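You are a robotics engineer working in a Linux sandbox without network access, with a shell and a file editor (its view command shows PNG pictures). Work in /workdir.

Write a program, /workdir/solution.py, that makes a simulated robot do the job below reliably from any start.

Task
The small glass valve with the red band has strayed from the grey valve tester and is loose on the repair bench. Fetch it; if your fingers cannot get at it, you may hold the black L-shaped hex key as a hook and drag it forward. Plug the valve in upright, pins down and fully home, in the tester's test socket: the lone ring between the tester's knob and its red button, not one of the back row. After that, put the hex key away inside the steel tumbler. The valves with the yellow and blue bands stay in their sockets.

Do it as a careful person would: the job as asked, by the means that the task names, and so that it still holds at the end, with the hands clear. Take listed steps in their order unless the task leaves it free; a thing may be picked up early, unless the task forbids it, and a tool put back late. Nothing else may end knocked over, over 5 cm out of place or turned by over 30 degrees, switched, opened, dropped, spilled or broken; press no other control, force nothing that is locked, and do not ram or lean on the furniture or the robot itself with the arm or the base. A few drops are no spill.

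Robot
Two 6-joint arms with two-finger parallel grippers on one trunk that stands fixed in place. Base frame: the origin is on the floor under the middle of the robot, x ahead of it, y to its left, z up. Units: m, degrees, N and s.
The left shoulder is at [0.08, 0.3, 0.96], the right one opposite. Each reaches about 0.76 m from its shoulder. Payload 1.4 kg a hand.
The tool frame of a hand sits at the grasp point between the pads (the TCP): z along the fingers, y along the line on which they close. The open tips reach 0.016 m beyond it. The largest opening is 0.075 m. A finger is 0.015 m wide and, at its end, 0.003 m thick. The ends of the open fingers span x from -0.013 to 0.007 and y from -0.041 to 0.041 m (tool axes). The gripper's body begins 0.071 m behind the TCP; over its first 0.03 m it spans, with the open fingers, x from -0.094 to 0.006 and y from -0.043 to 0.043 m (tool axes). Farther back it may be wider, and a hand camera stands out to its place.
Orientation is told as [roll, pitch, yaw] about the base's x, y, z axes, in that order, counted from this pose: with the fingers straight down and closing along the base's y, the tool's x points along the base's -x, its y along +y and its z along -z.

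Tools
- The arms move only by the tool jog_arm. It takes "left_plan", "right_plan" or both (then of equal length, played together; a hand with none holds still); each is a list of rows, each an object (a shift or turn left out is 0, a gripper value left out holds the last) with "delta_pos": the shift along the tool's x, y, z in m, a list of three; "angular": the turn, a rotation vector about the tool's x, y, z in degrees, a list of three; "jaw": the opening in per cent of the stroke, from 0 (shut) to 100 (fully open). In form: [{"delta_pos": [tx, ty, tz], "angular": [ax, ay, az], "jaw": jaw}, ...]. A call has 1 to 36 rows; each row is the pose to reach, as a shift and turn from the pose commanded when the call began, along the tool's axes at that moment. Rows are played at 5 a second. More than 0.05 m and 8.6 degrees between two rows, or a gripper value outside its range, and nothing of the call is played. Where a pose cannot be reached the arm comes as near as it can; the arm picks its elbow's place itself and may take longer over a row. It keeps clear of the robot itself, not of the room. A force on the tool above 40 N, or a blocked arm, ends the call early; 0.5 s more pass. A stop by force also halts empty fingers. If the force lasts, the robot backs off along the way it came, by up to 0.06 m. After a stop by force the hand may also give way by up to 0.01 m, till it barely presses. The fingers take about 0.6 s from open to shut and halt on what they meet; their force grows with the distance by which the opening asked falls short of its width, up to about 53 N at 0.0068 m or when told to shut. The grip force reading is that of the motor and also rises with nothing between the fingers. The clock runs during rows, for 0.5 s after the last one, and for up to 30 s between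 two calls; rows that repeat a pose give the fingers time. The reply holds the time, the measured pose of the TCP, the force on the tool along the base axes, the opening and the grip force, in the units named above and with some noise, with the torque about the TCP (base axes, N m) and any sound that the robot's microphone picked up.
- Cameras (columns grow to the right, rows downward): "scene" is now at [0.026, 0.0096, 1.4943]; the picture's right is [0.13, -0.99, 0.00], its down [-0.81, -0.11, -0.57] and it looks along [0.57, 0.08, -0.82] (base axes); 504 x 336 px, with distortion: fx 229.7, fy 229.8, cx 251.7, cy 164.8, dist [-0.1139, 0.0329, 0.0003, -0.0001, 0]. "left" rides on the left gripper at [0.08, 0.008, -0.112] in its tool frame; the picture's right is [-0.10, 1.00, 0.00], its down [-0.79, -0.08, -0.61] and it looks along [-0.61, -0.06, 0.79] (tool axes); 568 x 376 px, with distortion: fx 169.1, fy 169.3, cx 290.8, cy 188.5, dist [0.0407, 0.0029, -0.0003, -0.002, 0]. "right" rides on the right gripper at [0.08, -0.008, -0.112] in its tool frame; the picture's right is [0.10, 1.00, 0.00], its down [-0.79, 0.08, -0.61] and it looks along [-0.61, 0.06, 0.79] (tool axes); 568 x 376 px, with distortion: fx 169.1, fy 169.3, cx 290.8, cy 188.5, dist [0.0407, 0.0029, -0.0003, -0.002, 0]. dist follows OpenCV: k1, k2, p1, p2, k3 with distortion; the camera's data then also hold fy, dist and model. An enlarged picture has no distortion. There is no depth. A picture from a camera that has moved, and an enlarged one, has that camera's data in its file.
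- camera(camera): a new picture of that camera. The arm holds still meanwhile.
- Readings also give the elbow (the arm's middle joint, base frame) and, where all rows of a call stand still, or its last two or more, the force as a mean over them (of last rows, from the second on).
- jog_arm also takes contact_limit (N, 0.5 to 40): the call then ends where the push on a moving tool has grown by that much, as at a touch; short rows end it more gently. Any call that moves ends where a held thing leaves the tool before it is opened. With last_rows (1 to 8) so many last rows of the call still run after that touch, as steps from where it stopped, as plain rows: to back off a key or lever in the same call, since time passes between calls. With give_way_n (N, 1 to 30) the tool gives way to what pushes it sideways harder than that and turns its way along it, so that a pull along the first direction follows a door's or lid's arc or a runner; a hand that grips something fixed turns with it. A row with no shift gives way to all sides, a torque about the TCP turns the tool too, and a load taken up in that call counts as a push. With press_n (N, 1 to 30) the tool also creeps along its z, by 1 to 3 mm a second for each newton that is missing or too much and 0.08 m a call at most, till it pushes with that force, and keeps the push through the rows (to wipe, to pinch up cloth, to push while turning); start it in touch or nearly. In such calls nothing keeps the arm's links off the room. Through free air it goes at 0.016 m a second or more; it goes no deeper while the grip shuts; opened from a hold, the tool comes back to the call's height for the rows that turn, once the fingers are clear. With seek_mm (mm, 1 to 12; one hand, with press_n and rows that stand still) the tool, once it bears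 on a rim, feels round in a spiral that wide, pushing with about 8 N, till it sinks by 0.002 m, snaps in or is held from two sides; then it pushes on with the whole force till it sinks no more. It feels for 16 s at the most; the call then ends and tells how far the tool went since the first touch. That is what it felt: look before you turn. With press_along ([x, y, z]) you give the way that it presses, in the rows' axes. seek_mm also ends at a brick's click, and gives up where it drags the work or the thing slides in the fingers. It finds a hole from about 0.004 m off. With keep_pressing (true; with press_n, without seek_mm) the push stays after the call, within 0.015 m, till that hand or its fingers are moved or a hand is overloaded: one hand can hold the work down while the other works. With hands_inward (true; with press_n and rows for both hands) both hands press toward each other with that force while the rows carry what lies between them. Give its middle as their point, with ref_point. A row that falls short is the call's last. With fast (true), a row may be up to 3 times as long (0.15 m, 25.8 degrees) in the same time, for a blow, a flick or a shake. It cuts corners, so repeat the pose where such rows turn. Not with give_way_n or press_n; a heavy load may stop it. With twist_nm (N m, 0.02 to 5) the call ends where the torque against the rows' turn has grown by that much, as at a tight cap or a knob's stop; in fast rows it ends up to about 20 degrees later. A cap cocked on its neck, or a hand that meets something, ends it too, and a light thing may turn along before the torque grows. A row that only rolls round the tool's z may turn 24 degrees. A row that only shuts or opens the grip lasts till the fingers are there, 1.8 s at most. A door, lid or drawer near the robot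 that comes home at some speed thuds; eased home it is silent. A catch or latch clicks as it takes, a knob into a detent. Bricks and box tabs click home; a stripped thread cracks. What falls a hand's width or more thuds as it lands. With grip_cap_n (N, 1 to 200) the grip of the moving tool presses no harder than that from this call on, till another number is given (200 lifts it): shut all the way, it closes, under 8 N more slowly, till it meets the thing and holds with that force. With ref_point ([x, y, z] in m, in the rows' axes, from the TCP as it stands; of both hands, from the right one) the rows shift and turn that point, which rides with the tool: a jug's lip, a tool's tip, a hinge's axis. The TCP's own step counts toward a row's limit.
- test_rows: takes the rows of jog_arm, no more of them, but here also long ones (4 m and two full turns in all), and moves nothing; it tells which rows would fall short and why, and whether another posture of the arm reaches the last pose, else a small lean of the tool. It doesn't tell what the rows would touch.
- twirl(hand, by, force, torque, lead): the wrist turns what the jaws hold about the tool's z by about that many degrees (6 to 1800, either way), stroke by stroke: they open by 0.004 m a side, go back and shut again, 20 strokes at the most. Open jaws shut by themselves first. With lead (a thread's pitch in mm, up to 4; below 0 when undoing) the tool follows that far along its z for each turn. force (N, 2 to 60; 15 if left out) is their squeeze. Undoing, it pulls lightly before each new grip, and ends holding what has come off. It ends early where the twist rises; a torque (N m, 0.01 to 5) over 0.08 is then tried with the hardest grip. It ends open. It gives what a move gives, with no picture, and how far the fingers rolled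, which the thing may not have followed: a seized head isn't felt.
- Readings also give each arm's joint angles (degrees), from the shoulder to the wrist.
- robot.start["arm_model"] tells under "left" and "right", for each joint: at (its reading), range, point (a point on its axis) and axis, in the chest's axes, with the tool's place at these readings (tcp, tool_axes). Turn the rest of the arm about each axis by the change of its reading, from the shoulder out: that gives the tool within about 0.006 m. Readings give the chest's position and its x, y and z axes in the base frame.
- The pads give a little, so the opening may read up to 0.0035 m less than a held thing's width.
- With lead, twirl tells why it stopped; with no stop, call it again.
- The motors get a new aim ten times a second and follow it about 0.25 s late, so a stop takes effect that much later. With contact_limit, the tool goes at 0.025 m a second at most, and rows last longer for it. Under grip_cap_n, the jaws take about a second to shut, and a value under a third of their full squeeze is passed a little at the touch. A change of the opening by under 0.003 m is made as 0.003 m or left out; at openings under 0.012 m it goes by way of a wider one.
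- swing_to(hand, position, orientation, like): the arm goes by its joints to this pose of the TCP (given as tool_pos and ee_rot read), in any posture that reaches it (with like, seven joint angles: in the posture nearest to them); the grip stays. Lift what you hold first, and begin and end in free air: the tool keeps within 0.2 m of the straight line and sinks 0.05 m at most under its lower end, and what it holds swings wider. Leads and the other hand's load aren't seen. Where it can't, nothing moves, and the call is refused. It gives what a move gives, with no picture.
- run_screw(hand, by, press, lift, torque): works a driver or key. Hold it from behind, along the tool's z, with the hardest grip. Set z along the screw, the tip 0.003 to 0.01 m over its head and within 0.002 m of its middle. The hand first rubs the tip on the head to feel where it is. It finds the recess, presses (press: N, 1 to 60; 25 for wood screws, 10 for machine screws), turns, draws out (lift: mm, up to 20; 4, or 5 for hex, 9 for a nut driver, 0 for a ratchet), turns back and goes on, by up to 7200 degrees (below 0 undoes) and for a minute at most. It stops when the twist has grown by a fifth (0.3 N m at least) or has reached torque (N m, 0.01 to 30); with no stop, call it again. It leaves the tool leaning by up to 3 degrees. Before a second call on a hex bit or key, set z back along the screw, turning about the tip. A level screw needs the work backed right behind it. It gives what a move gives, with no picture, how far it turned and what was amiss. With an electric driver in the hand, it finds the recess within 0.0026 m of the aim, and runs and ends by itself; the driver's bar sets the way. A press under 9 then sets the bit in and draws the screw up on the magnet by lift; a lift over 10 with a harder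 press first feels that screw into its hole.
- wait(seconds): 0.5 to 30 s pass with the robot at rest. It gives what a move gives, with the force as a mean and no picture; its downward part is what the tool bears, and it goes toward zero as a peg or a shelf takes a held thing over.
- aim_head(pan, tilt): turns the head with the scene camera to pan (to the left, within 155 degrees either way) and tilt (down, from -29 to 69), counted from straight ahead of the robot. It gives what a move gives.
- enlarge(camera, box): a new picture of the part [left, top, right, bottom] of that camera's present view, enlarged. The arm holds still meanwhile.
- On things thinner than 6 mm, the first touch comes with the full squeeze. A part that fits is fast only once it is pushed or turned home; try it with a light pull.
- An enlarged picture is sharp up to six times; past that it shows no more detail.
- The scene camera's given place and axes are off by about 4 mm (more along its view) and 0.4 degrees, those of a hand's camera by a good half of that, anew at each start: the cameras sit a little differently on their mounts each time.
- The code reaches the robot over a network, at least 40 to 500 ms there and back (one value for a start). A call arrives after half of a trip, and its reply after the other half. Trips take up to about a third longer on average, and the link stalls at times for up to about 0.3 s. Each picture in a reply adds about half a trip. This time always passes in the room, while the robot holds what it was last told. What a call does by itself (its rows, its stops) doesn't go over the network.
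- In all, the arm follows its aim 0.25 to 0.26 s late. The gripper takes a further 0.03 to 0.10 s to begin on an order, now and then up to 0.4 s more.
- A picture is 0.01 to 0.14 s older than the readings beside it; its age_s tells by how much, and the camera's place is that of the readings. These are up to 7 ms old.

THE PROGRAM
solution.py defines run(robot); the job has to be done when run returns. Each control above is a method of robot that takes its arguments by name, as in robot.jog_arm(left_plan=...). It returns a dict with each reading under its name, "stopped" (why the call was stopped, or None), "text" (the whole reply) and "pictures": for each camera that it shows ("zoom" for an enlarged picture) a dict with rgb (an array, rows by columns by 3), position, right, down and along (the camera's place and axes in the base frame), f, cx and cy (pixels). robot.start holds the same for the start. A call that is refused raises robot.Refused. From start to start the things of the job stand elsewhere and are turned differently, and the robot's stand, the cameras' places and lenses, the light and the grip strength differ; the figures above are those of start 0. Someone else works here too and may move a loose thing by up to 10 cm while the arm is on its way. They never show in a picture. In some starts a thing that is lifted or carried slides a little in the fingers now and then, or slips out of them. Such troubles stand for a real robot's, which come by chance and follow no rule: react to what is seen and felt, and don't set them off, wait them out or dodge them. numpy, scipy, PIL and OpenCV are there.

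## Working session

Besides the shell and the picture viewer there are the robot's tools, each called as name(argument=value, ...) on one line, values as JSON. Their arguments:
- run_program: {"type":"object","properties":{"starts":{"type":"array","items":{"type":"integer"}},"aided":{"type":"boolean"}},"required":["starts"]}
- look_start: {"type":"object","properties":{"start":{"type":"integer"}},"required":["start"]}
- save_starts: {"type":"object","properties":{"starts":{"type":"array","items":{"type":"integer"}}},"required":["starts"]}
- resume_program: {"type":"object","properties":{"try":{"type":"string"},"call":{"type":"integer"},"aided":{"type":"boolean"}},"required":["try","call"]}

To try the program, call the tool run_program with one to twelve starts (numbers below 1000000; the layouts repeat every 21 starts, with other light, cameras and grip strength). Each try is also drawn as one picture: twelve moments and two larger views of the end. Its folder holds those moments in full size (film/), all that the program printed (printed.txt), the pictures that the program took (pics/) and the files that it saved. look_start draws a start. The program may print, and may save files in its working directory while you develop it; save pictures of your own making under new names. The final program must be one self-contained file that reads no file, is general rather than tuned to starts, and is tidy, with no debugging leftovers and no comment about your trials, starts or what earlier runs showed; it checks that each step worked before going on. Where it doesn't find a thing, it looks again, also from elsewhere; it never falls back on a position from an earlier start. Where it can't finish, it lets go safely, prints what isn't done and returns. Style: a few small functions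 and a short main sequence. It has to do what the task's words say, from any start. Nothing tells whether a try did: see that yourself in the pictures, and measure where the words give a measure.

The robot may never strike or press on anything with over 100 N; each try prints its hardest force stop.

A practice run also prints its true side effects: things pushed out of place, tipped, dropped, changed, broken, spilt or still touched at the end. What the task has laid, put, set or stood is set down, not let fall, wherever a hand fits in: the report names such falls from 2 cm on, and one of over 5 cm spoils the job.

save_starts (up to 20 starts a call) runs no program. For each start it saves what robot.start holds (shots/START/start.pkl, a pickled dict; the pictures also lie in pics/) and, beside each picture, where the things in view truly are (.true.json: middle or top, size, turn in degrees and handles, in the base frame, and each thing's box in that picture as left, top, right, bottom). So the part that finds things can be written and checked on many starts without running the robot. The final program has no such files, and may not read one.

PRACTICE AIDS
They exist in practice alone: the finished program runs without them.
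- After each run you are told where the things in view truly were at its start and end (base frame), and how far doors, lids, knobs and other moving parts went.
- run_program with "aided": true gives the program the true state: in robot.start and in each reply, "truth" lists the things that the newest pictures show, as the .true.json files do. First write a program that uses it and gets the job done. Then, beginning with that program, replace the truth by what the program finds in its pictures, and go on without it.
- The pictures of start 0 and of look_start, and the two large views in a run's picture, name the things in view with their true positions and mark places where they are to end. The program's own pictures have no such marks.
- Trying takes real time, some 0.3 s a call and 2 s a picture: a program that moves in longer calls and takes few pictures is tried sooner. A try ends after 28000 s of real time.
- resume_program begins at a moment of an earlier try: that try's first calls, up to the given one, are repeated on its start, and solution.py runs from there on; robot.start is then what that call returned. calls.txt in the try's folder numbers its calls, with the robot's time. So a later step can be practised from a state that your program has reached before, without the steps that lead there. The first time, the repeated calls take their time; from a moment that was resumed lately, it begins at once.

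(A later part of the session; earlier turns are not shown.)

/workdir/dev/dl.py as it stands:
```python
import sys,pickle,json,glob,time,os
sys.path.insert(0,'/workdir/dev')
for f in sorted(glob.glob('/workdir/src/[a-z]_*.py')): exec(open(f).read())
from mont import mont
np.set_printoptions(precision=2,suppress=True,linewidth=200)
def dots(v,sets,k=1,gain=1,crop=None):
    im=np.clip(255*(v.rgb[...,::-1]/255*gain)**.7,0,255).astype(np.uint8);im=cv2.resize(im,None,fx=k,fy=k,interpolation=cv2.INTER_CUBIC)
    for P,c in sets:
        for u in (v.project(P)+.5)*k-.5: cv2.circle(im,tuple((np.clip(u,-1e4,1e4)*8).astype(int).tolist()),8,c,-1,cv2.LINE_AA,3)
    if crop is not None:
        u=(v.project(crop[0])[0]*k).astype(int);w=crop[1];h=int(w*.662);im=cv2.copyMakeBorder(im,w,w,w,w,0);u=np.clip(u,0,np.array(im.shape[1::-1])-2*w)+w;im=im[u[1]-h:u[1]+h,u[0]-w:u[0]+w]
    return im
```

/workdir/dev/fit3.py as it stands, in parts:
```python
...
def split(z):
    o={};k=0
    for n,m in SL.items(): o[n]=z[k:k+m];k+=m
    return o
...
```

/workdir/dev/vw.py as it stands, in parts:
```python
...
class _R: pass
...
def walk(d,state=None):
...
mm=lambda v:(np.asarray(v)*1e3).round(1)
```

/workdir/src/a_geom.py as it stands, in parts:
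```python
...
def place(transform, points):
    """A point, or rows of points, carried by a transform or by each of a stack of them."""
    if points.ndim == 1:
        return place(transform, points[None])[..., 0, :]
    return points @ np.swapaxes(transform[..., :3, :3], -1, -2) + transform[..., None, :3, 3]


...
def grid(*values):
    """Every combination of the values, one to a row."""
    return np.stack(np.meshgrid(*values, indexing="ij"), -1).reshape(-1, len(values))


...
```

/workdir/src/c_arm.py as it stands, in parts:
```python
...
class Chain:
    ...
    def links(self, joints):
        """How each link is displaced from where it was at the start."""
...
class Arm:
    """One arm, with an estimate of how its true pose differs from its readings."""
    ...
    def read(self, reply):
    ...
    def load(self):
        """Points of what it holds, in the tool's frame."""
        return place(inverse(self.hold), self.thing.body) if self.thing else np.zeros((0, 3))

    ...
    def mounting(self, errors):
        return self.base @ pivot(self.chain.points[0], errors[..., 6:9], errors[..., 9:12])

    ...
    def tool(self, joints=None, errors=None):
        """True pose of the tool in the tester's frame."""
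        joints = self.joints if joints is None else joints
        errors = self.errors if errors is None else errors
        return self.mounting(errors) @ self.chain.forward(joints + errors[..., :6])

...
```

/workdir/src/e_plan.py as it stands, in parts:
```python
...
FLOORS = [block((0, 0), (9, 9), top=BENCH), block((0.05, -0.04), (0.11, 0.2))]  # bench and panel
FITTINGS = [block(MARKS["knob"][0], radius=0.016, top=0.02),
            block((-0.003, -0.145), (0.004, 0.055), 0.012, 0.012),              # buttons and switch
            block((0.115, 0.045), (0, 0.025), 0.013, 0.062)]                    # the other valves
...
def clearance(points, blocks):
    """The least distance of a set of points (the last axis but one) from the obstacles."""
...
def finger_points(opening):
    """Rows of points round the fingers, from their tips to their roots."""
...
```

run_program(starts=[107,123,116,20,130,132,136,142], aided=true)

```text
start 107: the program ran to its end; ended at 292 s after 172 calls; force stops 1, the hardest at 43 N; side effects: none; picture: runs/034_start107/film.png
truly, at the start (base frame, m): banded valve middle [0.304, 0.686, 0.853], turned 45.0 degrees; valve tester test socket middle [0.436, 0.45, 0.892], turned -45.0 degrees; hex key middle [0.209, 0.53, 0.822], turned -71.0 degrees; steel tumbler middle [0.598, 0.222, 0.865], turned -75.0 degrees; small parts drawer middle [0.132, 0.768, 0.716], slid to 0.0 (shut 0.0, open 0.3); soldering iron middle [0.213, 0.892, 0.863], turned -45.0 degrees; solder reel middle [0.28, 0.803, 0.834], turned 45.0 degrees; soldering iron stand middle [0.195, 0.874, 0.846], turned -45.0 degrees; iron cord middle [0.032, 0.912, 0.826]; heater voltage knob middle [0.368, 0.517, 0.899], turned to 0.0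 degrees (shut 0.0, open 120.0); banded valve middle [0.467, 0.581, 0.918], turned -45.0 degrees; extractor power switch middle [0.441, 0.787, 0.861], turned to -7.0 degrees (shut -7.0, open 7.0); fume extractor middle [0.436, 0.846, 0.917], turned -45.0 degrees; extractor fan middle [0.441, 0.851, 0.935], turned to -0.0 degrees (shut 0.0, open 360.0); banded valve middle [0.503, 0.545, 0.918], turned -45.0 degrees
truly, at the end (base frame, m): banded valve middle [0.436, 0.45, 0.918], turned 7.0 degrees; hex key middle [0.613, 0.223, 0.871], turned 172.0 degrees; steel tumbler middle [0.598, 0.222, 0.865], turned -74.0 degrees; soldering iron middle [0.213, 0.892, 0.863], turned -45.0 degrees; heater voltage knob middle [0.368, 0.517, 0.899], turned to 0.0 degrees (shut 0.0, open 120.0); iron cord middle [0.032, 0.912, 0.826]; soldering iron stand middle [0.195, 0.874, 0.846], turned -45.0 degrees; solder reel middle [0.28, 0.803, 0.834], turned 45.0 degrees; small parts drawer middle [0.132, 0.768, 0.716], slid to 0.0 (shut 0.0, open 0.3)
truly, parts that move: small parts drawer slides from 0 (shut) to 300 (open) mm: 0 at the start, 0 to 0 on the way, 0 at the end; heater voltage knob turns from 0 (shut) to 120 (open) degrees: 0 at the start, 0 to 0 on the way, 0 at the end; extractor power switch turns from -7 (shut) to 7 (open) degrees: -7 at the start, -7 to -7 on the way, -7 at the end; extractor fan turns from 0 (shut) to 360 (open) degrees: -0 at the start, -0 to -0 on the way, -0 at the end; emission test button slides from 0 (shut) to 3 (open) mm: -0 at the start, -0 to -0 on the way, -0 at the end; shorts test button slides from 0 (shut) to 3 (open) mm: -0 at the start, -0 to -0 on the way, -0 at the end; valve tester power switch turns from -7 (shut) to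 7 (open) degrees: -7 at the start, -7 to -7 on the way, -7 at the end; supply voltage knob turns from 0 (shut) to 210 (open) degrees: 0 at the start, 0 to 0 on the way, 0 at the end
A try went wrong: the left arm stopped: stopped in row 2 (left hand): the force on the tool passed its limit at 43 N (the readings are from after the stop); the commanded pose is now the measured one.

start 123: the program ran to its end; ended at 192 s after 100 calls; force stops 0; side effects: none; picture: runs/034_start123/film.png
truly, at the start (base frame, m): banded valve middle [0.7, 0.32, 0.853], turned 0.0 degrees; valve tester test socket middle [0.626, 0.06, 0.892], turned -90.0 degrees; hex key middle [0.574, 0.285, 0.822], turned -85.0 degrees; steel tumbler middle [0.532, -0.184, 0.864], turned 77.0 degrees; heater voltage knob middle [0.626, 0.155, 0.899], turned to 0.0 degrees (shut 0.0, open 120.0); valve tester power switch middle [0.626, -0.14, 0.896], turned to -7.0 degrees (shut -7.0, open 7.0); shorts test button middle [0.621, -0.085, 0.894], slid to -0.0 (shut 0.0, open 0.003); pickup bobbin middle [0.716, -0.34, 0.895], turned to 0.0 degrees (shut 0.0, open 360.0); crimping lever middle [0.599, -0.55, 1.007], turned to -50.0 degrees (shut -50.0, open 3.0); emission test button middle [0.621, -0.03, 0.894], slid to -0.0 (shut 0.0, open 0.003); small parts drawer middle [0.636, 0.5, 0.716], slid to 0.0 (shut 0.0, open 0.3); banded valve middle [0.741, 0.13, 0.918], turned -90.0 degrees; waxing sponge middle [0.536, -0.67, 0.836]; banded valve middle [0.741, 0.08, 0.918], turned -90.0 degrees; soldering iron middle [0.781, 0.53, 0.863], turned -90.0 degrees; string drawer middle [0.636, 0.0, 0.716], slid to 0.0 (shut 0.0, open 0.3)
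truly, at the end (base frame, m): banded valve middle [0.626, 0.06, 0.918], turned -25.0 degrees; hex key middle [0.54, -0.192, 0.869], turned 127.0 degrees; steel tumbler middle [0.532, -0.184, 0.864], turned 77.0 degrees; crimping lever middle [0.599, -0.55, 1.007], turned to -50.0 degrees (shut -50.0, open 3.0); waxing sponge middle [0.536, -0.67, 0.836]; pickup winder crank middle [0.548, -0.37, 0.895], turned to 0.0 degrees (shut 0.0, open 360.0)
truly, parts that move: heater voltage knob turns from 0 (shut) to 120 (open) degrees: 0 at the start, 0 to 0 on the way, 0 at the end; valve tester power switch turns from -7 (shut) to 7 (open) degrees: -7 at the start, -7 to -7 on the way, -7 at the end; shorts test button slides from 0 (shut) to 3 (open) mm: -0 at the start, -0 to -0 on the way, -0 at the end; pickup bobbin turns from 0 (shut) to 360 (open) degrees: 0 at the start, 0 to 0 on the way, 0 at the end; crimping lever turns from -50 (shut) to 3 (open) degrees: -50 at the start, -50 to -50 on the way, -50 at the end; emission test button slides from 0 (shut) to 3 (open) mm: -0 at the start, -0 to -0 on the way, -0 at the end; small parts drawer slides from 0 (shut) to 300 (open) mm: 0 at the start, 0 to 0 on the way, 0 at the end; string drawer slides from 0 (shut) to 300 (open) mm: 0 at the start, 0 to 0 on the way, 0 at the end

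start 116: the program ran to its end; ended at 352 s after 149 calls; force stops 0; side effects: none; picture: runs/034_start116/film.png
truly, at the start (base frame, m): banded valve middle [0.7, 0.12, 0.853], turned 0.0 degrees; valve tester test socket middle [0.626, -0.14, 0.892], turned -90.0 degrees; hex key middle [0.502, 0.075, 0.822], turned 68.0 degrees; steel tumbler middle [0.527, -0.252, 0.864], turned 139.0 degrees; small parts drawer middle [0.636, 0.3, 0.716], slid to 0.0 (shut 0.0, open 0.3); string drawer middle [0.636, -0.2, 0.716], slid to 0.0 (shut 0.0, open 0.3); pickup winder crank middle [0.548, -0.57, 0.895], turned to 0.0 degrees (shut 0.0, open 360.0); iron cord middle [0.667, 0.472, 0.826]; turns counter reset button middle [0.608, -0.54, 0.944], slid to -0.0 (shut 0.0, open 0.003); heater voltage knob middle [0.626, -0.045, 0.899], turned to 0.0 degrees (shut 0.0, open 120.0); soldering iron middle [0.781, 0.33, 0.863], turned -90.0 degrees; soldering iron stand middle [0.756, 0.33, 0.846], turned -90.0 degrees; solder reel middle [0.766, 0.22, 0.834], turned 0.0 degrees; banded valve middle [0.741, -0.12, 0.918], turned -90.0 degrees; banded valve middle [0.741, -0.07, 0.918], turned -90.0 degrees
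truly, at the end (base frame, m): banded valve middle [0.627, -0.14, 0.918], turned -19.0 degrees; hex key middle [0.531, -0.245, 0.871], turned -131.0 degrees; steel tumbler middle [0.527, -0.252, 0.864], turned 139.0 degrees; pickup winder crank middle [0.548, -0.57, 0.895], turned to 0.0 degrees (shut 0.0, open 360.0); iron cord middle [0.667, 0.472, 0.826]
truly, parts that move: small parts drawer slides from 0 (shut) to 300 (open) mm: 0 at the start, 0 to 0 on the way, 0 at the end; string drawer slides from 0 (shut) to 300 (open) mm: 0 at the start, 0 to 0 on the way, 0 at the end; pickup winder crank turns from 0 (shut) to 360 (open) degrees: 0 at the start, 0 to 0 on the way, 0 at the end; turns counter reset button slides from 0 (shut) to 3 (open) mm: -0 at the start, -0 to -0 on the way, -0 at the end; heater voltage knob turns from 0 (shut) to 120 (open) degrees: 0 at the start, 0 to 0 on the way, 0 at the end; supply voltage knob turns from 0 (shut) to 210 (open) degrees: 0 at the start, 0 to 0 on the way, 0 at the end; extractor power switch turns from -7 (shut) to 7 (open) degrees: -7 at the start, -7 to -7 on the way, -7 at the end; extractor fan turns from 0 (shut) to 360 (open) degrees: -0 at the start, -0 to -0 on the way, -0 at the end
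A try went wrong: the left hand has no room there with the valve.

start 20: the program ran to its end; ended at 175 s after 97 calls; force stops 0; side effects: none; picture: runs/034_start20/film.png
truly, at the start (base frame, m): banded valve middle [0.7, 0.32, 0.853], turned 0.0 degrees; valve tester test socket middle [0.626, 0.06, 0.892], turned -90.0 degrees; hex key middle [0.522, 0.169, 0.822], turned 42.0 degrees; steel tumbler middle [0.519, -0.123, 0.864], turned 114.0 degrees; pickup winder crank middle [0.548, -0.37, 0.895], turned to 0.0 degrees (shut 0.0, open 360.0); heater voltage knob middle [0.626, 0.155, 0.899], turned to 0.0 degrees (shut 0.0, open 120.0); valve tester power switch middle [0.626, -0.14, 0.896], turned to -7.0 degrees (shut -7.0, open 7.0); shorts test button middle [0.621, -0.085, 0.894], slid to -0.0 (shut 0.0, open 0.003); pickup bobbin middle [0.716, -0.34, 0.895], turned to 0.0 degrees (shut 0.0, open 360.0); crimping lever middle [0.599, -0.55, 1.007], turned to -50.0 degrees (shut -50.0, open 3.0); emission test button middle [0.621, -0.03, 0.894], slid to -0.0 (shut 0.0, open 0.003); small parts drawer middle [0.636, 0.5, 0.716], slid to 0.0 (shut 0.0, open 0.3); banded valve middle [0.741, 0.13, 0.918], turned -90.0 degrees; solder reel middle [0.766, 0.42, 0.834], turned 0.0 degrees; waxing sponge middle [0.536, -0.67, 0.836]; banded valve middle [0.741, 0.08, 0.918], turned -90.0 degrees
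truly, at the end (base frame, m): banded valve middle [0.626, 0.06, 0.918], turned -24.0 degrees; valve tester test socket middle [0.626, 0.06, 0.892], turned -90.0 degrees; hex key middle [0.526, -0.131, 0.869], turned 127.0 degrees; steel tumbler middle [0.519, -0.123, 0.864], turned 114.0 degrees; crimping lever middle [0.599, -0.55, 1.007], turned to -50.0 degrees (shut -50.0, open 3.0); waxing sponge middle [0.536, -0.67, 0.836]; pickup winder crank middle [0.548, -0.37, 0.895], turned to 0.0 degrees (shut 0.0, open 360.0)
truly, parts that move: pickup winder crank turns from 0 (shut) to 360 (open) degrees: 0 at the start, 0 to 0 on the way, 0 at the end; heater voltage knob turns from 0 (shut) to 120 (open) degrees: 0 at the start, 0 to 0 on the way, 0 at the end; valve tester power switch turns from -7 (shut) to 7 (open) degrees: -7 at the start, -7 to -7 on the way, -7 at the end; shorts test button slides from 0 (shut) to 3 (open) mm: -0 at the start, -0 to -0 on the way, -0 at the end; pickup bobbin turns from 0 (shut) to 360 (open) degrees: 0 at the start, 0 to 0 on the way, 0 at the end; crimping lever turns from -50 (shut) to 3 (open) degrees: -50 at the start, -50 to -50 on the way, -50 at the end; emission test button slides from 0 (shut) to 3 (open) mm: -0 at the start, -0 to -0 on the way, -0 at the end; small parts drawer slides from 0 (shut) to 300 (open) mm: 0 at the start, 0 to 0 on the way, 0 at the end

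start 130: the program ran to its end; ended at 577 s after 303 calls; force stops 1, the hardest at 40 N; side effects: none; picture: runs/034_start130/film.png
truly, at the start (base frame, m): banded valve middle [0.269, 0.792, 0.853], turned 45.0 degrees; hex key middle [0.141, 0.653, 0.822], turned 123.0 degrees; steel tumbler middle [0.553, 0.294, 0.864], turned 57.0 degrees; shorts test button middle [0.499, 0.45, 0.894], slid to -0.0 (shut 0.0, open 0.003); emission test button middle [0.46, 0.489, 0.894], slid to -0.0 (shut 0.0, open 0.003); pickup winder crank middle [0.649, 0.196, 0.895], turned to 0.0 degrees (shut 0.0, open 360.0); string drawer middle [0.45, 0.521, 0.716], slid to 0.0 (shut 0.0, open 0.3); emission meter needle middle [0.531, 0.563, 0.894], turned to -0.0 degrees (shut 0.0, open 80.0)
truly, at the end (base frame, m): banded valve middle [0.4, 0.556, 0.918], turned 13.0 degrees; hex key middle [0.558, 0.287, 0.869], turned 133.0 degrees; steel tumbler middle [0.553, 0.294, 0.864], turned 57.0 degrees; heater voltage knob middle [0.333, 0.623, 0.899], turned to 0.0 degrees (shut 0.0, open 120.0)
truly, parts that move: shorts test button slides from 0 (shut) to 3 (open) mm: -0 at the start, -0 to -0 on the way, -0 at the end; emission test button slides from 0 (shut) to 3 (open) mm: -0 at the start, -0 to -0 on the way, -0 at the end; pickup winder crank turns from 0 (shut) to 360 (open) degrees: 0 at the start, 0 to 0 on the way, 0 at the end; string drawer slides from 0 (shut) to 300 (open) mm: 0 at the start, 0 to 0 on the way, 0 at the end; emission meter needle turns from 0 (shut) to 80 (open) degrees: -0 at the start, -0 to -0 on the way, -0 at the end; crimping lever turns from -50 (shut) to 3 (open) degrees: -50 at the start, -50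 to -50 on the way, -50 at the end; dummy load switch turns from -7 (shut) to 7 (open) degrees: -7 at the start, -7 to -7 on the way, -7 at the end; heater voltage knob turns from 0 (shut) to 120 (open) degrees: 0 at the start, 0 to 0 on the way, 0 at the end
A try went wrong: the left arm stopped: stopped in row 5 (left hand): the held thing left the tool; the commanded pose is now the measured one.
A try went wrong: the left arm stopped: stopped in row 7 (left hand): the held thing left the tool; the commanded pose is now the measured one.
A try went wrong: the left arm stopped: stopped in row 7 (left hand): the held thing left the tool; the commanded pose is now the measured one.
A try went wrong: the left arm stopped: stopped in row 7 (left hand): the held thing left the tool; the commanded pose is now the measured one.
A try went wrong: the left arm stopped: stopped in row 1 (left hand): the force on the tool passed its limit at 40 N (the readings are from after the stop); the commanded pose is now the measured one.

start 132: the program ran to its end; ended at 209 s after 127 calls; force stops 0; side effects: none; picture: runs/034_start132/film.png
truly, at the start (base frame, m): banded valve middle [0.304, 0.757, 0.853], turned 45.0 degrees; valve tester test socket middle [0.436, 0.52, 0.892], turned -45.0 degrees; hex key middle [0.176, 0.658, 0.822], turned -25.0 degrees; steel tumbler middle [0.45, 0.346, 0.864], turned -103.0 degrees; small parts drawer middle [0.132, 0.839, 0.716], slid to 0.0 (shut 0.0, open 0.3); heater voltage knob middle [0.368, 0.588, 0.899], turned to 0.0 degrees (shut 0.0, open 120.0); solder reel middle [0.28, 0.874, 0.834], turned 45.0 degrees; soldering iron middle [0.213, 0.962, 0.863], turned -45.0 degrees; soldering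 iron stand middle [0.195, 0.945, 0.846], turned -45.0 degrees; iron cord middle [0.032, 0.982, 0.826]; banded valve middle [0.467, 0.651, 0.918], turned -45.0 degrees; extractor power switch middle [0.441, 0.858, 0.861], turned to -7.0 degrees (shut -7.0, open 7.0); banded valve middle [0.503, 0.616, 0.918], turned -45.0 degrees; emission test button middle [0.496, 0.453, 0.894], slid to -0.0 (shut 0.0, open 0.003)
truly, at the end (base frame, m): banded valve middle [0.435, 0.52, 0.918], turned 7.0 degrees; hex key middle [0.462, 0.346, 0.869], turned 173.0 degrees; steel tumbler middle [0.45, 0.346, 0.864], turned -103.0 degrees
truly, parts that move: small parts drawer slides from 0 (shut) to 300 (open) mm: 0 at the start, 0 to 0 on the way, 0 at the end; heater voltage knob turns from 0 (shut) to 120 (open) degrees: 0 at the start, 0 to 0 on the way, 0 at the end; extractor power switch turns from -7 (shut) to 7 (open) degrees: -7 at the start, -7 to -7 on the way, -7 at the end; emission test button slides from 0 (shut) to 3 (open) mm: -0 at the start, -0 to -0 on the way, -0 at the end; extractor fan turns from 0 (shut) to 360 (open) degrees: -0 at the start, -0 to -0 on the way, -0 at the end; shorts test button slides from 0 (shut) to 3 (open) mm: -0 at the start, -0 to -0 on the way, -0 at the end; valve tester power switch turns from -7 (shut) to 7 (open) degrees: -7 at the start, -7 to -7 on the way, -7 at the end; string drawer slides from 0 (shut) to 300 (open) mm: 0 at the start, 0 to 0 on the way, 0 at the end
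A try went wrong: the left arm stopped: stopped in row 6 (left hand): the held thing left the tool; the commanded pose is now the measured one.

start 136: the program ran to its end; ended at 246 s after 128 calls; force stops 0; side effects: none; picture: runs/034_start136/film.png
truly, at the start (base frame, m): banded valve middle [0.7, 0.27, 0.853], turned 0.0 degrees; valve tester test socket middle [0.626, 0.01, 0.892], turned -90.0 degrees; hex key middle [0.567, 0.299, 0.822], turned 84.0 degrees; steel tumbler middle [0.515, -0.291, 0.864], turned 75.0 degrees; pickup winder crank middle [0.548, -0.42, 0.895], turned to 0.0 degrees (shut 0.0, open 360.0); turns counter reset button middle [0.608, -0.39, 0.944], slid to -0.0 (shut 0.0, open 0.003); valve tester power switch middle [0.626, -0.19, 0.896], turned to -7.0 degrees (shut -7.0, open 7.0); shorts test button middle [0.621, -0.135, 0.894], slid to -0.0 (shut 0.0, open 0.003); heater voltage knob middle [0.626, 0.105, 0.899], turned to 0.0 degrees (shut 0.0, open 120.0); emission test button middle [0.621, -0.08, 0.894], slid to -0.0 (shut 0.0, open 0.003); small parts drawer middle [0.636, 0.45, 0.716], slid to 0.0 (shut 0.0, open 0.3); crimping lever middle [0.599, -0.6, 1.007], turned to -50.0 degrees (shut -50.0, open 3.0); solder reel middle [0.766, 0.37, 0.834], turned 0.0 degrees; string drawer middle [0.636, -0.05, 0.716], slid to 0.0 (shut 0.0, open 0.3); soldering iron middle [0.781, 0.48, 0.863], turned -90.0 degrees; soldering iron stand middle [0.756, 0.48, 0.846], turned -90.0 degrees
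truly, at the end (base frame, m): banded valve middle [0.626, 0.01, 0.918], turned -22.0 degrees; hex key middle [0.524, -0.289, 0.872], turned 168.0 degrees; steel tumbler middle [0.515, -0.291, 0.864], turned 75.0 degrees; crimping lever middle [0.599, -0.6, 1.007], turned to -50.0 degrees (shut -50.0, open 3.0); pickup winder crank middle [0.548, -0.42, 0.895], turned to 0.0 degrees (shut 0.0, open 360.0); turns counter reset button middle [0.608, -0.39, 0.944], slid to -0.0 (shut 0.0, open 0.003); waxing sponge middle [0.536, -0.72, 0.836]
truly, parts that move: pickup winder crank turns from 0 (shut) to 360 (open) degrees: 0 at the start, 0 to 0 on the way, 0 at the end; turns counter reset button slides from 0 (shut) to 3 (open) mm: -0 at the start, -0 to -0 on the way, -0 at the end; valve tester power switch turns from -7 (shut) to 7 (open) degrees: -7 at the start, -7 to -7 on the way, -7 at the end; shorts test button slides from 0 (shut) to 3 (open) mm: -0 at the start, -0 to -0 on the way, -0 at the end; heater voltage knob turns from 0 (shut) to 120 (open) degrees: 0 at the start, 0 to 0 on the way, 0 at the end; emission test button slides from 0 (shut) to 3 (open) mm: -0 at the start, -0 to -0 on the way, -0 at the end; small parts drawer slides from 0 (shut) to 300 (open) mm: 0 at the start, 0 to 0 on the way, 0 at the end; crimping lever turns from -50 (shut) to 3 (open) degrees: -50 at the start, -50 to -50 on the way, -50 at the end
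A try went wrong: the left arm stopped: stopped in row 7 (left hand): the held thing left the tool; the commanded pose is now the measured one.

start 142: the program ran to its end; ended at 286 s after 148 calls; force stops 0; side effects: none; picture: runs/034_start142/film.png
truly, at the start (base frame, m): banded valve middle [0.7, 0.22, 0.853], turned 0.0 degrees; valve tester test socket middle [0.626, -0.04, 0.892], turned -90.0 degrees; hex key middle [0.549, 0.299, 0.822], turned -119.0 degrees; steel tumbler middle [0.53, -0.089, 0.864], turned 135.0 degrees; pickup winder crank middle [0.548, -0.47, 0.895], turned to 0.0 degrees (shut 0.0, open 360.0); valve tester power switch middle [0.626, -0.24, 0.896], turned to -7.0 degrees (shut -7.0, open 7.0); shorts test button middle [0.621, -0.185, 0.894], slid to -0.0 (shut 0.0, open 0.003); turns counter reset button middle [0.608, -0.44, 0.944], slid to -0.0 (shut 0.0, open 0.003); emission test button middle [0.621, -0.13, 0.894], slid to -0.0 (shut 0.0, open 0.003); small parts drawer middle [0.636, 0.4, 0.716], slid to 0.0 (shut 0.0, open 0.3); heater voltage knob middle [0.626, 0.055, 0.899], turned to 0.0 degrees (shut 0.0, open 120.0); pickup bobbin middle [0.716, -0.44, 0.895], turned to 0.0 degrees (shut 0.0, open 360.0); string drawer middle [0.636, -0.1, 0.716], slid to 0.0 (shut 0.0, open 0.3); soldering iron middle [0.781, 0.43, 0.863], turned -90.0 degrees; solder reel middle [0.766, 0.32, 0.834], turned 0.0 degrees; soldering iron stand middle [0.756, 0.43, 0.846], turned -90.0 degrees
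truly, at the end (base frame, m): banded valve middle [0.626, -0.04, 0.918], turned -21.0 degrees; hex key middle [0.538, -0.099, 0.869], turned 127.0 degrees; steel tumbler middle [0.53, -0.089, 0.864], turned 135.0 degrees; pickup winder crank middle [0.548, -0.47, 0.895], turned to 0.0 degrees (shut 0.0, open 360.0); crimping lever middle [0.599, -0.65, 1.007], turned to -50.0 degrees (shut -50.0, open 3.0); turns counter reset button middle [0.608, -0.44, 0.944], slid to -0.0 (shut 0.0, open 0.003); waxing sponge middle [0.536, -0.77, 0.836]
truly, parts that move: pickup winder crank turns from 0 (shut) to 360 (open) degrees: 0 at the start, 0 to 0 on the way, 0 at the end; valve tester power switch turns from -7 (shut) to 7 (open) degrees: -7 at the start, -7 to -7 on the way, -7 at the end; shorts test button slides from 0 (shut) to 3 (open) mm: -0 at the start, -0 to -0 on the way, -0 at the end; turns counter reset button slides from 0 (shut) to 3 (open) mm: -0 at the start, -0 to -0 on the way, -0 at the end; emission test button slides from 0 (shut) to 3 (open) mm: -0 at the start, -0 to -0 on the way, -0 at the end; small parts drawer slides from 0 (shut) to 300 (open) mm: 0 at the start, 0 to 0 on the way, 0 at the end; heater voltage knob turns from 0 (shut) to 120 (open) degrees: 0 at the start, 0 to 0 on the way, 0 at the end; pickup bobbin turns from 0 (shut) to 360 (open) degrees: 0 at the start, 0 to 0 on the way, 0 at the end
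A try went wrong: the left arm stopped: stopped in row 6 (left hand): the held thing left the tool; the commanded pose is now the measured one.
```

```bash
cd /workdir; (python3 dev/rp.py 034_start107 > runs/034_start107/rp.txt 2>&1 &  python3 dev/rp.py 034_start130 > runs/034_start130/rp.txt 2>&1; wait); for r in 107 130; do grep -v -E "^[0-9]+ (key|tum|body|cal) " runs/034_start$r/rp.txt | grep -B9 -A5 "force on the tool" | cut -c1-150; echo; done
```

```text
64 measured [ 0.3  0.1 28.2] [-0.4  0.2] exp [ 0. -0. 28.] [ 0  0 28] yaw7 tilt0
77 plan key left hold 16 None
79   moved key [-75 165 -67] yaw-75 tilt0
80   moved key [-71 157 -68] yaw-75 tilt0
81   moved key [-66 148 -68] yaw-76 tilt0
81 confirm key None
90 plan key left hold 33 [-126.5  204. ]
94 confirm key [-67.3 147.1 -67.5]
96 ! stopped in row 2 (left hand): the force on the too None
A try went wrong: the left arm stopped: stopped in row 2 (left hand): the force on the tool passed its limit at 43 N (the readings are from after the 
111 plan key left hold 3 [-101.3  201.9]
115 confirm key [-65.2 148.7 -67.5]
120 touch [0.6 1.2 1.9] tips -0.9
121 grip 4.2 [-66.  149.2 -67.8]
122   moved key [-74 148 -14] yaw-79 tilt19

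249 grip 4.4 [-105.1  -41.3  -67.6]
250   moved key [-109  -41  -13] yaw-54 tilt1
250 grip 4.4 [-107.5  -40.   -13.8]
251   moved key [-105  148  -40] yaw-16 tilt33
252   moved key [-110  147  -53] yaw-16 tilt31
253   moved key [-111  146  -57] yaw-16 tilt30
254 touch [0.2 0.5 1.5] tips -0.1
255   moved key [-106  150  -68] yaw-14 tilt0
255 ! stopped in row 1 (left hand): the force on the too None
A try went wrong: the left arm stopped: stopped in row 1 (left hand): the force on the tool passed its limit at 40 N (the readings are from after the 
274 plan key left hold 16 None
278 confirm key [-105.6  152.6  -67.5]
283 touch [ 0.5 -0.1  0. ] tips -0.1
284   moved key [-104  152  -67] yaw-13 tilt0
284 grip 4.4 [-104.4  153.4  -67.6]
```

```bash
cd /workdir && cat > dev/t34.py <<'E'
# force readings round some calls: t34.py RUN side first last
import pickle,sys,numpy as np
np.set_printoptions(precision=3,suppress=True,linewidth=200)
st,log,_=pickle.load(open(f'/workdir/runs/{sys.argv[1]}/log.pkl','rb'));s=sys.argv[2]
for i in range(int(sys.argv[3]),int(sys.argv[4])+1):
    n,k,r=log[i-1]
    if n in('camera','enlarge'): continue
    print(i,n,len(k.get(s+'_plan',[])),r[s+'_tool_pos'],r[s+'_joint angles'],'F',r[s+'_ft_force'],'w',r[s+'_gripper_width'],(r['stopped'] or '')[:20])
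E
python3 dev/t34.py 034_start107 left 91 98; python3 dev/t34.py 034_start130 left 250 258; grep -v -E "^[0-9]+ (key|tum|body|cal) " runs/034_start130/rp.txt | sed -n '/plan key/,$p' | cut -c1-90 | grep -v "A try" | head -90
```

```text
91 jog_arm 4 [0.1708, 0.661, 1.041] [-65.8, 4.7, 0.0, 89.6, 60.9, 92.3, -66.3] F [-1.8, -3.1, -1.9] w 0.0213 
92 jog_arm 24 [0.2888, 0.4901, 0.8992] [-40.3, -14.8, 0.0, 141.3, 21.2, 101.8, 59.8] F [-21.0, -15.0, 30.8] w 0.0208 
95 jog_arm 2 [0.2894, 0.4888, 0.8992] [-39.5, -14.4, 0.0, 140.8, 22.3, 103.2, 62.8] F [-17.3, -11.1, 30.6] w 0.0208 
96 jog_arm 3 [0.2875, 0.4877, 0.9021] [-39.2, -14.9, 0.0, 140.1, 24.0, 103.9, 62.8] F [-0.5, -1.7, 3.8] w 0.0213 stopped in row 2 (le
97 swing_to 0 [0.2875, 0.4878, 0.9024] [-39.2, -14.9, 0.0, 140.1, 24.1, 103.9, 62.8] F [1.0, 0.2, 1.1] w 0.0213 
98 jog_arm 14 [0.0327, 0.6175, 1.0891] [-94.8, -30.2, 0.0, 120.4, 29.7, 90.3, 0.2] F [1.0, -1.5, -3.4] w 0.0213 
250 jog_arm 7 [0.323, 0.4639, 0.8905] [-22.3, 16.8, 0.0, 106.9, 61.4, 92.9, -81.0] F [-2.1, -1.8, -2.3] w 0.0044 
251 jog_arm 11 [0.1904, 0.573, 0.8542] [-54.7, 15.3, 0.0, 117.6, 47.3, 93.1, -75.3] F [-1.8, -0.6, 0.7] w 0.0039 
252 jog_arm 17 [0.1865, 0.5681, 0.8438] [-54.6, 17.3, 0.0, 117.9, 47.5, 93.3, -75.1] F [-0.6, -1.4, -0.9] w 0.0039 
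253 jog_arm 4 [0.1862, 0.5668, 0.8401] [-54.5, 18.4, 0.0, 117.5, 47.8, 93.4, -75.1] F [-2.8, -3.0, 4.4] w 0.0039 
254 jog_arm 2 [0.1853, 0.5671, 0.8398] [-54.7, 18.4, 0.0, 117.5, 47.8, 93.3, -75.2] F [-0.6, -2.5, 3.9] w 0.0039 
255 jog_arm 4 [0.1842, 0.5645, 0.8393] [-54.6, 18.8, 0.0, 117.3, 48.6, 93.3, -75.1] F [-1.6, -1.1, -0.9] w 0.0208 stopped in row 1 (le
256 swing_to 0 [0.1844, 0.5642, 0.8393] [-54.6, 18.8, 0.0, 117.3, 48.6, 93.3, -75.1] F [-1.1, -0.3, 0.2] w 0.0179 
257 jog_arm 24 [-0.0132, 0.609, 1.0871] [-103.2, -29.6, 0.0, 119.8, 30.9, 90.3, -0.1] F [-0.1, 0.8, 1.0] w 0.0179 
80 plan key left hold 22 None
82   moved key [-93 196 -68] yaw126 tilt0
84 confirm key None
93 plan key left hold 58 [-126.5    4. ]
97 confirm key None
112 touch [-0.5  0.2 -2. ] tips -2.1
113 grip 4.7 [-93.1 191.6 -67.4]
114   moved key [-95 192 -15] yaw127 tilt1
114 grip 4.7 [-95.5 190.6 -13.8]
115   moved key [-47 205 -57] yaw124 tilt140
115 ! stopped in row 5 (left hand): the held thing left  None
131 plan key left hold 85 [-101.3   -1.9]
135 confirm key [-37.3 210.6 -67.5]
140 touch [ 0.9 -0.4  2. ] tips 2.0
141   moved key [-49 204 -54] yaw117 tilt119
141 grip 4.4 [-37.5 210.7 -67.5]
142   moved key [-107  200  -67] yaw132 tilt2
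142 ! stopped in row 7 (left hand): the held thing left  None
158 plan key left hold 52 [-126.5  -96. ]
162 confirm key [-108.1  198.7  -67.5]
167 touch [ 0.1 -0.3  2.1] tips 2.0
168 grip 4.7 [-108.7  198.9  -67.4]
169   moved key [-112  199  -15] yaw130 tilt1
169 grip 4.7 [-111.8  197.5  -13.7]
170   moved key [-105  -54  -48] yaw-45 tilt4
172   moved key [-108  -53  -60] yaw-45 tilt2
173   moved key [-112  -52  -67] yaw-45 tilt1
174 touch [-0.9  0.   0.1] tips 2.0
185 plan key left hold 16 None
189 confirm key [-109.6  -49.8  -67.5]
194 touch [ 0.9 -0.2  0.1] tips 0.1
195 grip 4.4 [-108.9  -49.8  -67.6]
196   moved key [-108  -47  -68] yaw-46 tilt0
196 ! stopped in row 7 (left hand): the held thing left  None
212 plan key left hold 16 None
216 confirm key [-105.7  -45.4  -67.5]
221 touch [-0.3 -0.3 -0.7] tips -0.8
222 grip 4.4 [-105.6  -45.4  -67.6]
223   moved key [-105  -41  -68] yaw-48 tilt0
223 ! stopped in row 7 (left hand): the held thing left  None
239 plan key left hold 130 [-101.3  101.9]
243 confirm key [-105.8  -41.2  -67.5]
248 touch [-1.2  0.2 -1.5] tips -1.6
249 grip 4.4 [-105.1  -41.3  -67.6]
250   moved key [-109  -41  -13] yaw-54 tilt1
250 grip 4.4 [-107.5  -40.   -13.8]
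251   moved key [-105  148  -40] yaw-16 tilt33
252   moved key [-110  147  -53] yaw-16 tilt31
253   moved key [-111  146  -57] yaw-16 tilt30
254 touch [0.2 0.5 1.5] tips -0.1
255   moved key [-106  150  -68] yaw-14 tilt0
255 ! stopped in row 1 (left hand): the force on the too None
274 plan key left hold 16 None
278 confirm key [-105.6  152.6  -67.5]
283 touch [ 0.5 -0.1  0. ] tips -0.1
284   moved key [-104  152  -67] yaw-13 tilt0
284 grip 4.4 [-104.4  153.4  -67.6]
285   moved key [-105  151  -11] yaw-13 tilt0
285 grip 4.4 [-105.8  152.8  -11.1]
286   moved key [ -71 -298  120] yaw33 tilt92
287   moved key [ -69 -300   96] yaw139 tilt89
288   moved key [ -69 -301   91] yaw132 tilt88
288 grip 4.4 [ -67.  -301.6   94. ]
292   moved key [ -72 -297   -9] yaw176 tilt77
295 grip 4.4 [ -70.2 -298.9   -6.5]
296   moved key [ -78 -302  -21] yaw133 tilt70
```

```bash
cd /workdir && head -3 runs/034_start130/calls.txt; cat > dev/t35.py <<'E'
# slips: time and height since the grip; and all carries
import pickle,sys,glob,numpy as np
tot=0
for d in sorted(sum((glob.glob('/workdir/runs/'+g+'/log.pkl') for g in sys.argv[1:]),[])):
    st,log,_=pickle.load(open(d,'rb'));g=None;o=[]
    for i,(n,k,r) in enumerate(log):
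        if n!='jog_arm': continue
        s='left' if 'left_plan' in k else 'right';P=k[s+'_plan'];w=r[s+'_gripper_width'];p=np.array(r[s+'_tool_pos'])
        if P[0].get('jaw')==0 and w>.002: g=(i,r['t'],p,w);continue
        if g and 'held thing' in (r['stopped'] or ''): o.append('SLIP(+%d,%.1fs,dz%.0f,xy%.0f)'%(i-g[0],r['t']-g[1],1e3*(p[2]-g[2][2]),1e3*np.hypot(*(p-g[2])[:2])));g=None
        elif g and P[0].get('jaw',0)>0: o.append('V' if g[3]>.012 else 'k');g=None
    print(d.split('/')[-2],' '.join(o))
E
python3 dev/t35.py '02[3678]*' '03[124]*' | grep SLIP; python3 dev/t35.py '02[3678]*' '03[124]*' | grep -vc SLIP
```

```text
1 2.0 s jog_arm
2 7.3 s jog_arm
3 9.3 s jog_arm
032_start123 V SLIP(+1,2.3s,dz26,xy6) SLIP(+1,2.5s,dz26,xy8) k k
034_start130 V SLIP(+2,5.0s,dz104,xy19) SLIP(+1,2.2s,dz53,xy3) k SLIP(+1,2.4s,dz55,xy2) SLIP(+1,1.9s,dz55,xy2) k k
034_start132 V SLIP(+1,2.2s,dz47,xy2) k
034_start136 V SLIP(+1,2.3s,dz52,xy1) k
034_start142 V k SLIP(+1,1.8s,dz47,xy2) k
33
```

```bash
cd /workdir && cat > dev/t36.py <<'E'
# modelled room at given calls: t36.py RUN side calls...
exec(open('/workdir/dev/vw.py').read())
d='/workdir/runs/'+sys.argv[1];start,log,_=pickle.load(open(d+'/log.pkl','rb'));side=sys.argv[2]
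for call in map(int,sys.argv[3:]):
    for i,tag,v,tr,a in walk(d):
        if i>call+2: break
        if a is not None and a.side==side: errs,base=a.errors.copy(),a.base
    r=_R();r.start=start;a=Arm(r,side);a.errors,a.base=errs,base;a.read(log[call-1][2]);T=a.tool()
    print(call,'tcp',mm(T[:3,3]),'x',T[:3,0],'y',T[:3,1],'z',T[:3,2])
    body=grid(np.linspace(-0.094,0.006,4),np.linspace(-0.045,0.045,4),[-0.071,-0.1]);cam=place(a.mount,grid([-0.014,0.014],[-0.014,0.014],[-0.026,0]))
    for n,P in dict(body=body,cam=cam,fing=finger_points(a.opening)[1:].reshape(-1,3)).items():
        W=place(T,P);c=clearance(W[:,None],FLOORS+FITTINGS);j=np.argmin(c);print('  ',n,mm(c[j]),mm(W[j]),mm(P[j]))
    L=a.chain.links(a.joints+a.errors[:6]);print('   joints at',mm(place(a.mounting(a.errors),np.array([place(L[k],a.chain.points[k]) for k in range(6)]))).round().tolist())
E
python3 dev/t36.py 034_start107 left 92; python3 dev/t36.py 034_start130 left 254 255
```

```text
92 tcp [-78.4 126.9   3.5] x [-0.38 -0.84 -0.4 ] y [-0.77  0.52 -0.36] z [ 0.51  0.17 -0.84]
   body 66.4 [-105.2  102.    66.4] [  6. -15. -71.]
   cam 101.4 [-161.4   44.2   79.4] [  70.5   -6.4 -120.4]
   fing 8.0 [-68.  113.2   6.8] [  6.2 -16.4   0.1]
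   joints at [[-366.0, 154.0, 28.0], [-347.0, 153.0, 70.0], [-414.0, 163.0, 325.0], [-183.0, 140.0, 225.0], [-112.0, 132.0, 181.0], [-128.0, 141.0, 132.0]]
254 tcp [-140.3  170.5  -53.9] x [-0.5   0.87  0.  ] y [ 0.87  0.5  -0.  ] z [-0.  0. -1.]
   body 17.1 [-54.3 111.6  17.1] [-94.  45. -71.]
   cam 118.9 [-190.4  248.5   48.9] [  92.6   -4.4 -102.8]
   fing 9.8 [-125.6  160.9  -60.2] [-15.7   7.9   6.3]
   joints at [[-430.0, 72.0, 30.0], [-411.0, 76.0, 71.0], [-328.0, 94.0, 321.0], [-118.0, 133.0, 186.0], [-79.0, 140.0, 112.0], [-118.0, 132.0, 77.0]]
255 tcp [-143.   169.3  -54.6] x [-0.5   0.87  0.  ] y [ 0.87  0.5  -0.02] z [-0.02 -0.   -1.  ]
   body 15.2 [-55.8 110.8  15.2] [-94.  45. -71.]
   cam 118.3 [-166.   259.3   48.3] [  89.9   23.5 -102.8]
   fing 8.7 [-121.   164.   -61.3] [-15.7  16.4   6.3]
   joints at [[-430.0, 72.0, 30.0], [-411.0, 76.0, 71.0], [-327.0, 94.0, 320.0], [-117.0, 133.0, 185.0], [-79.0, 139.0, 111.0], [-119.0, 132.0, 76.0]]
```

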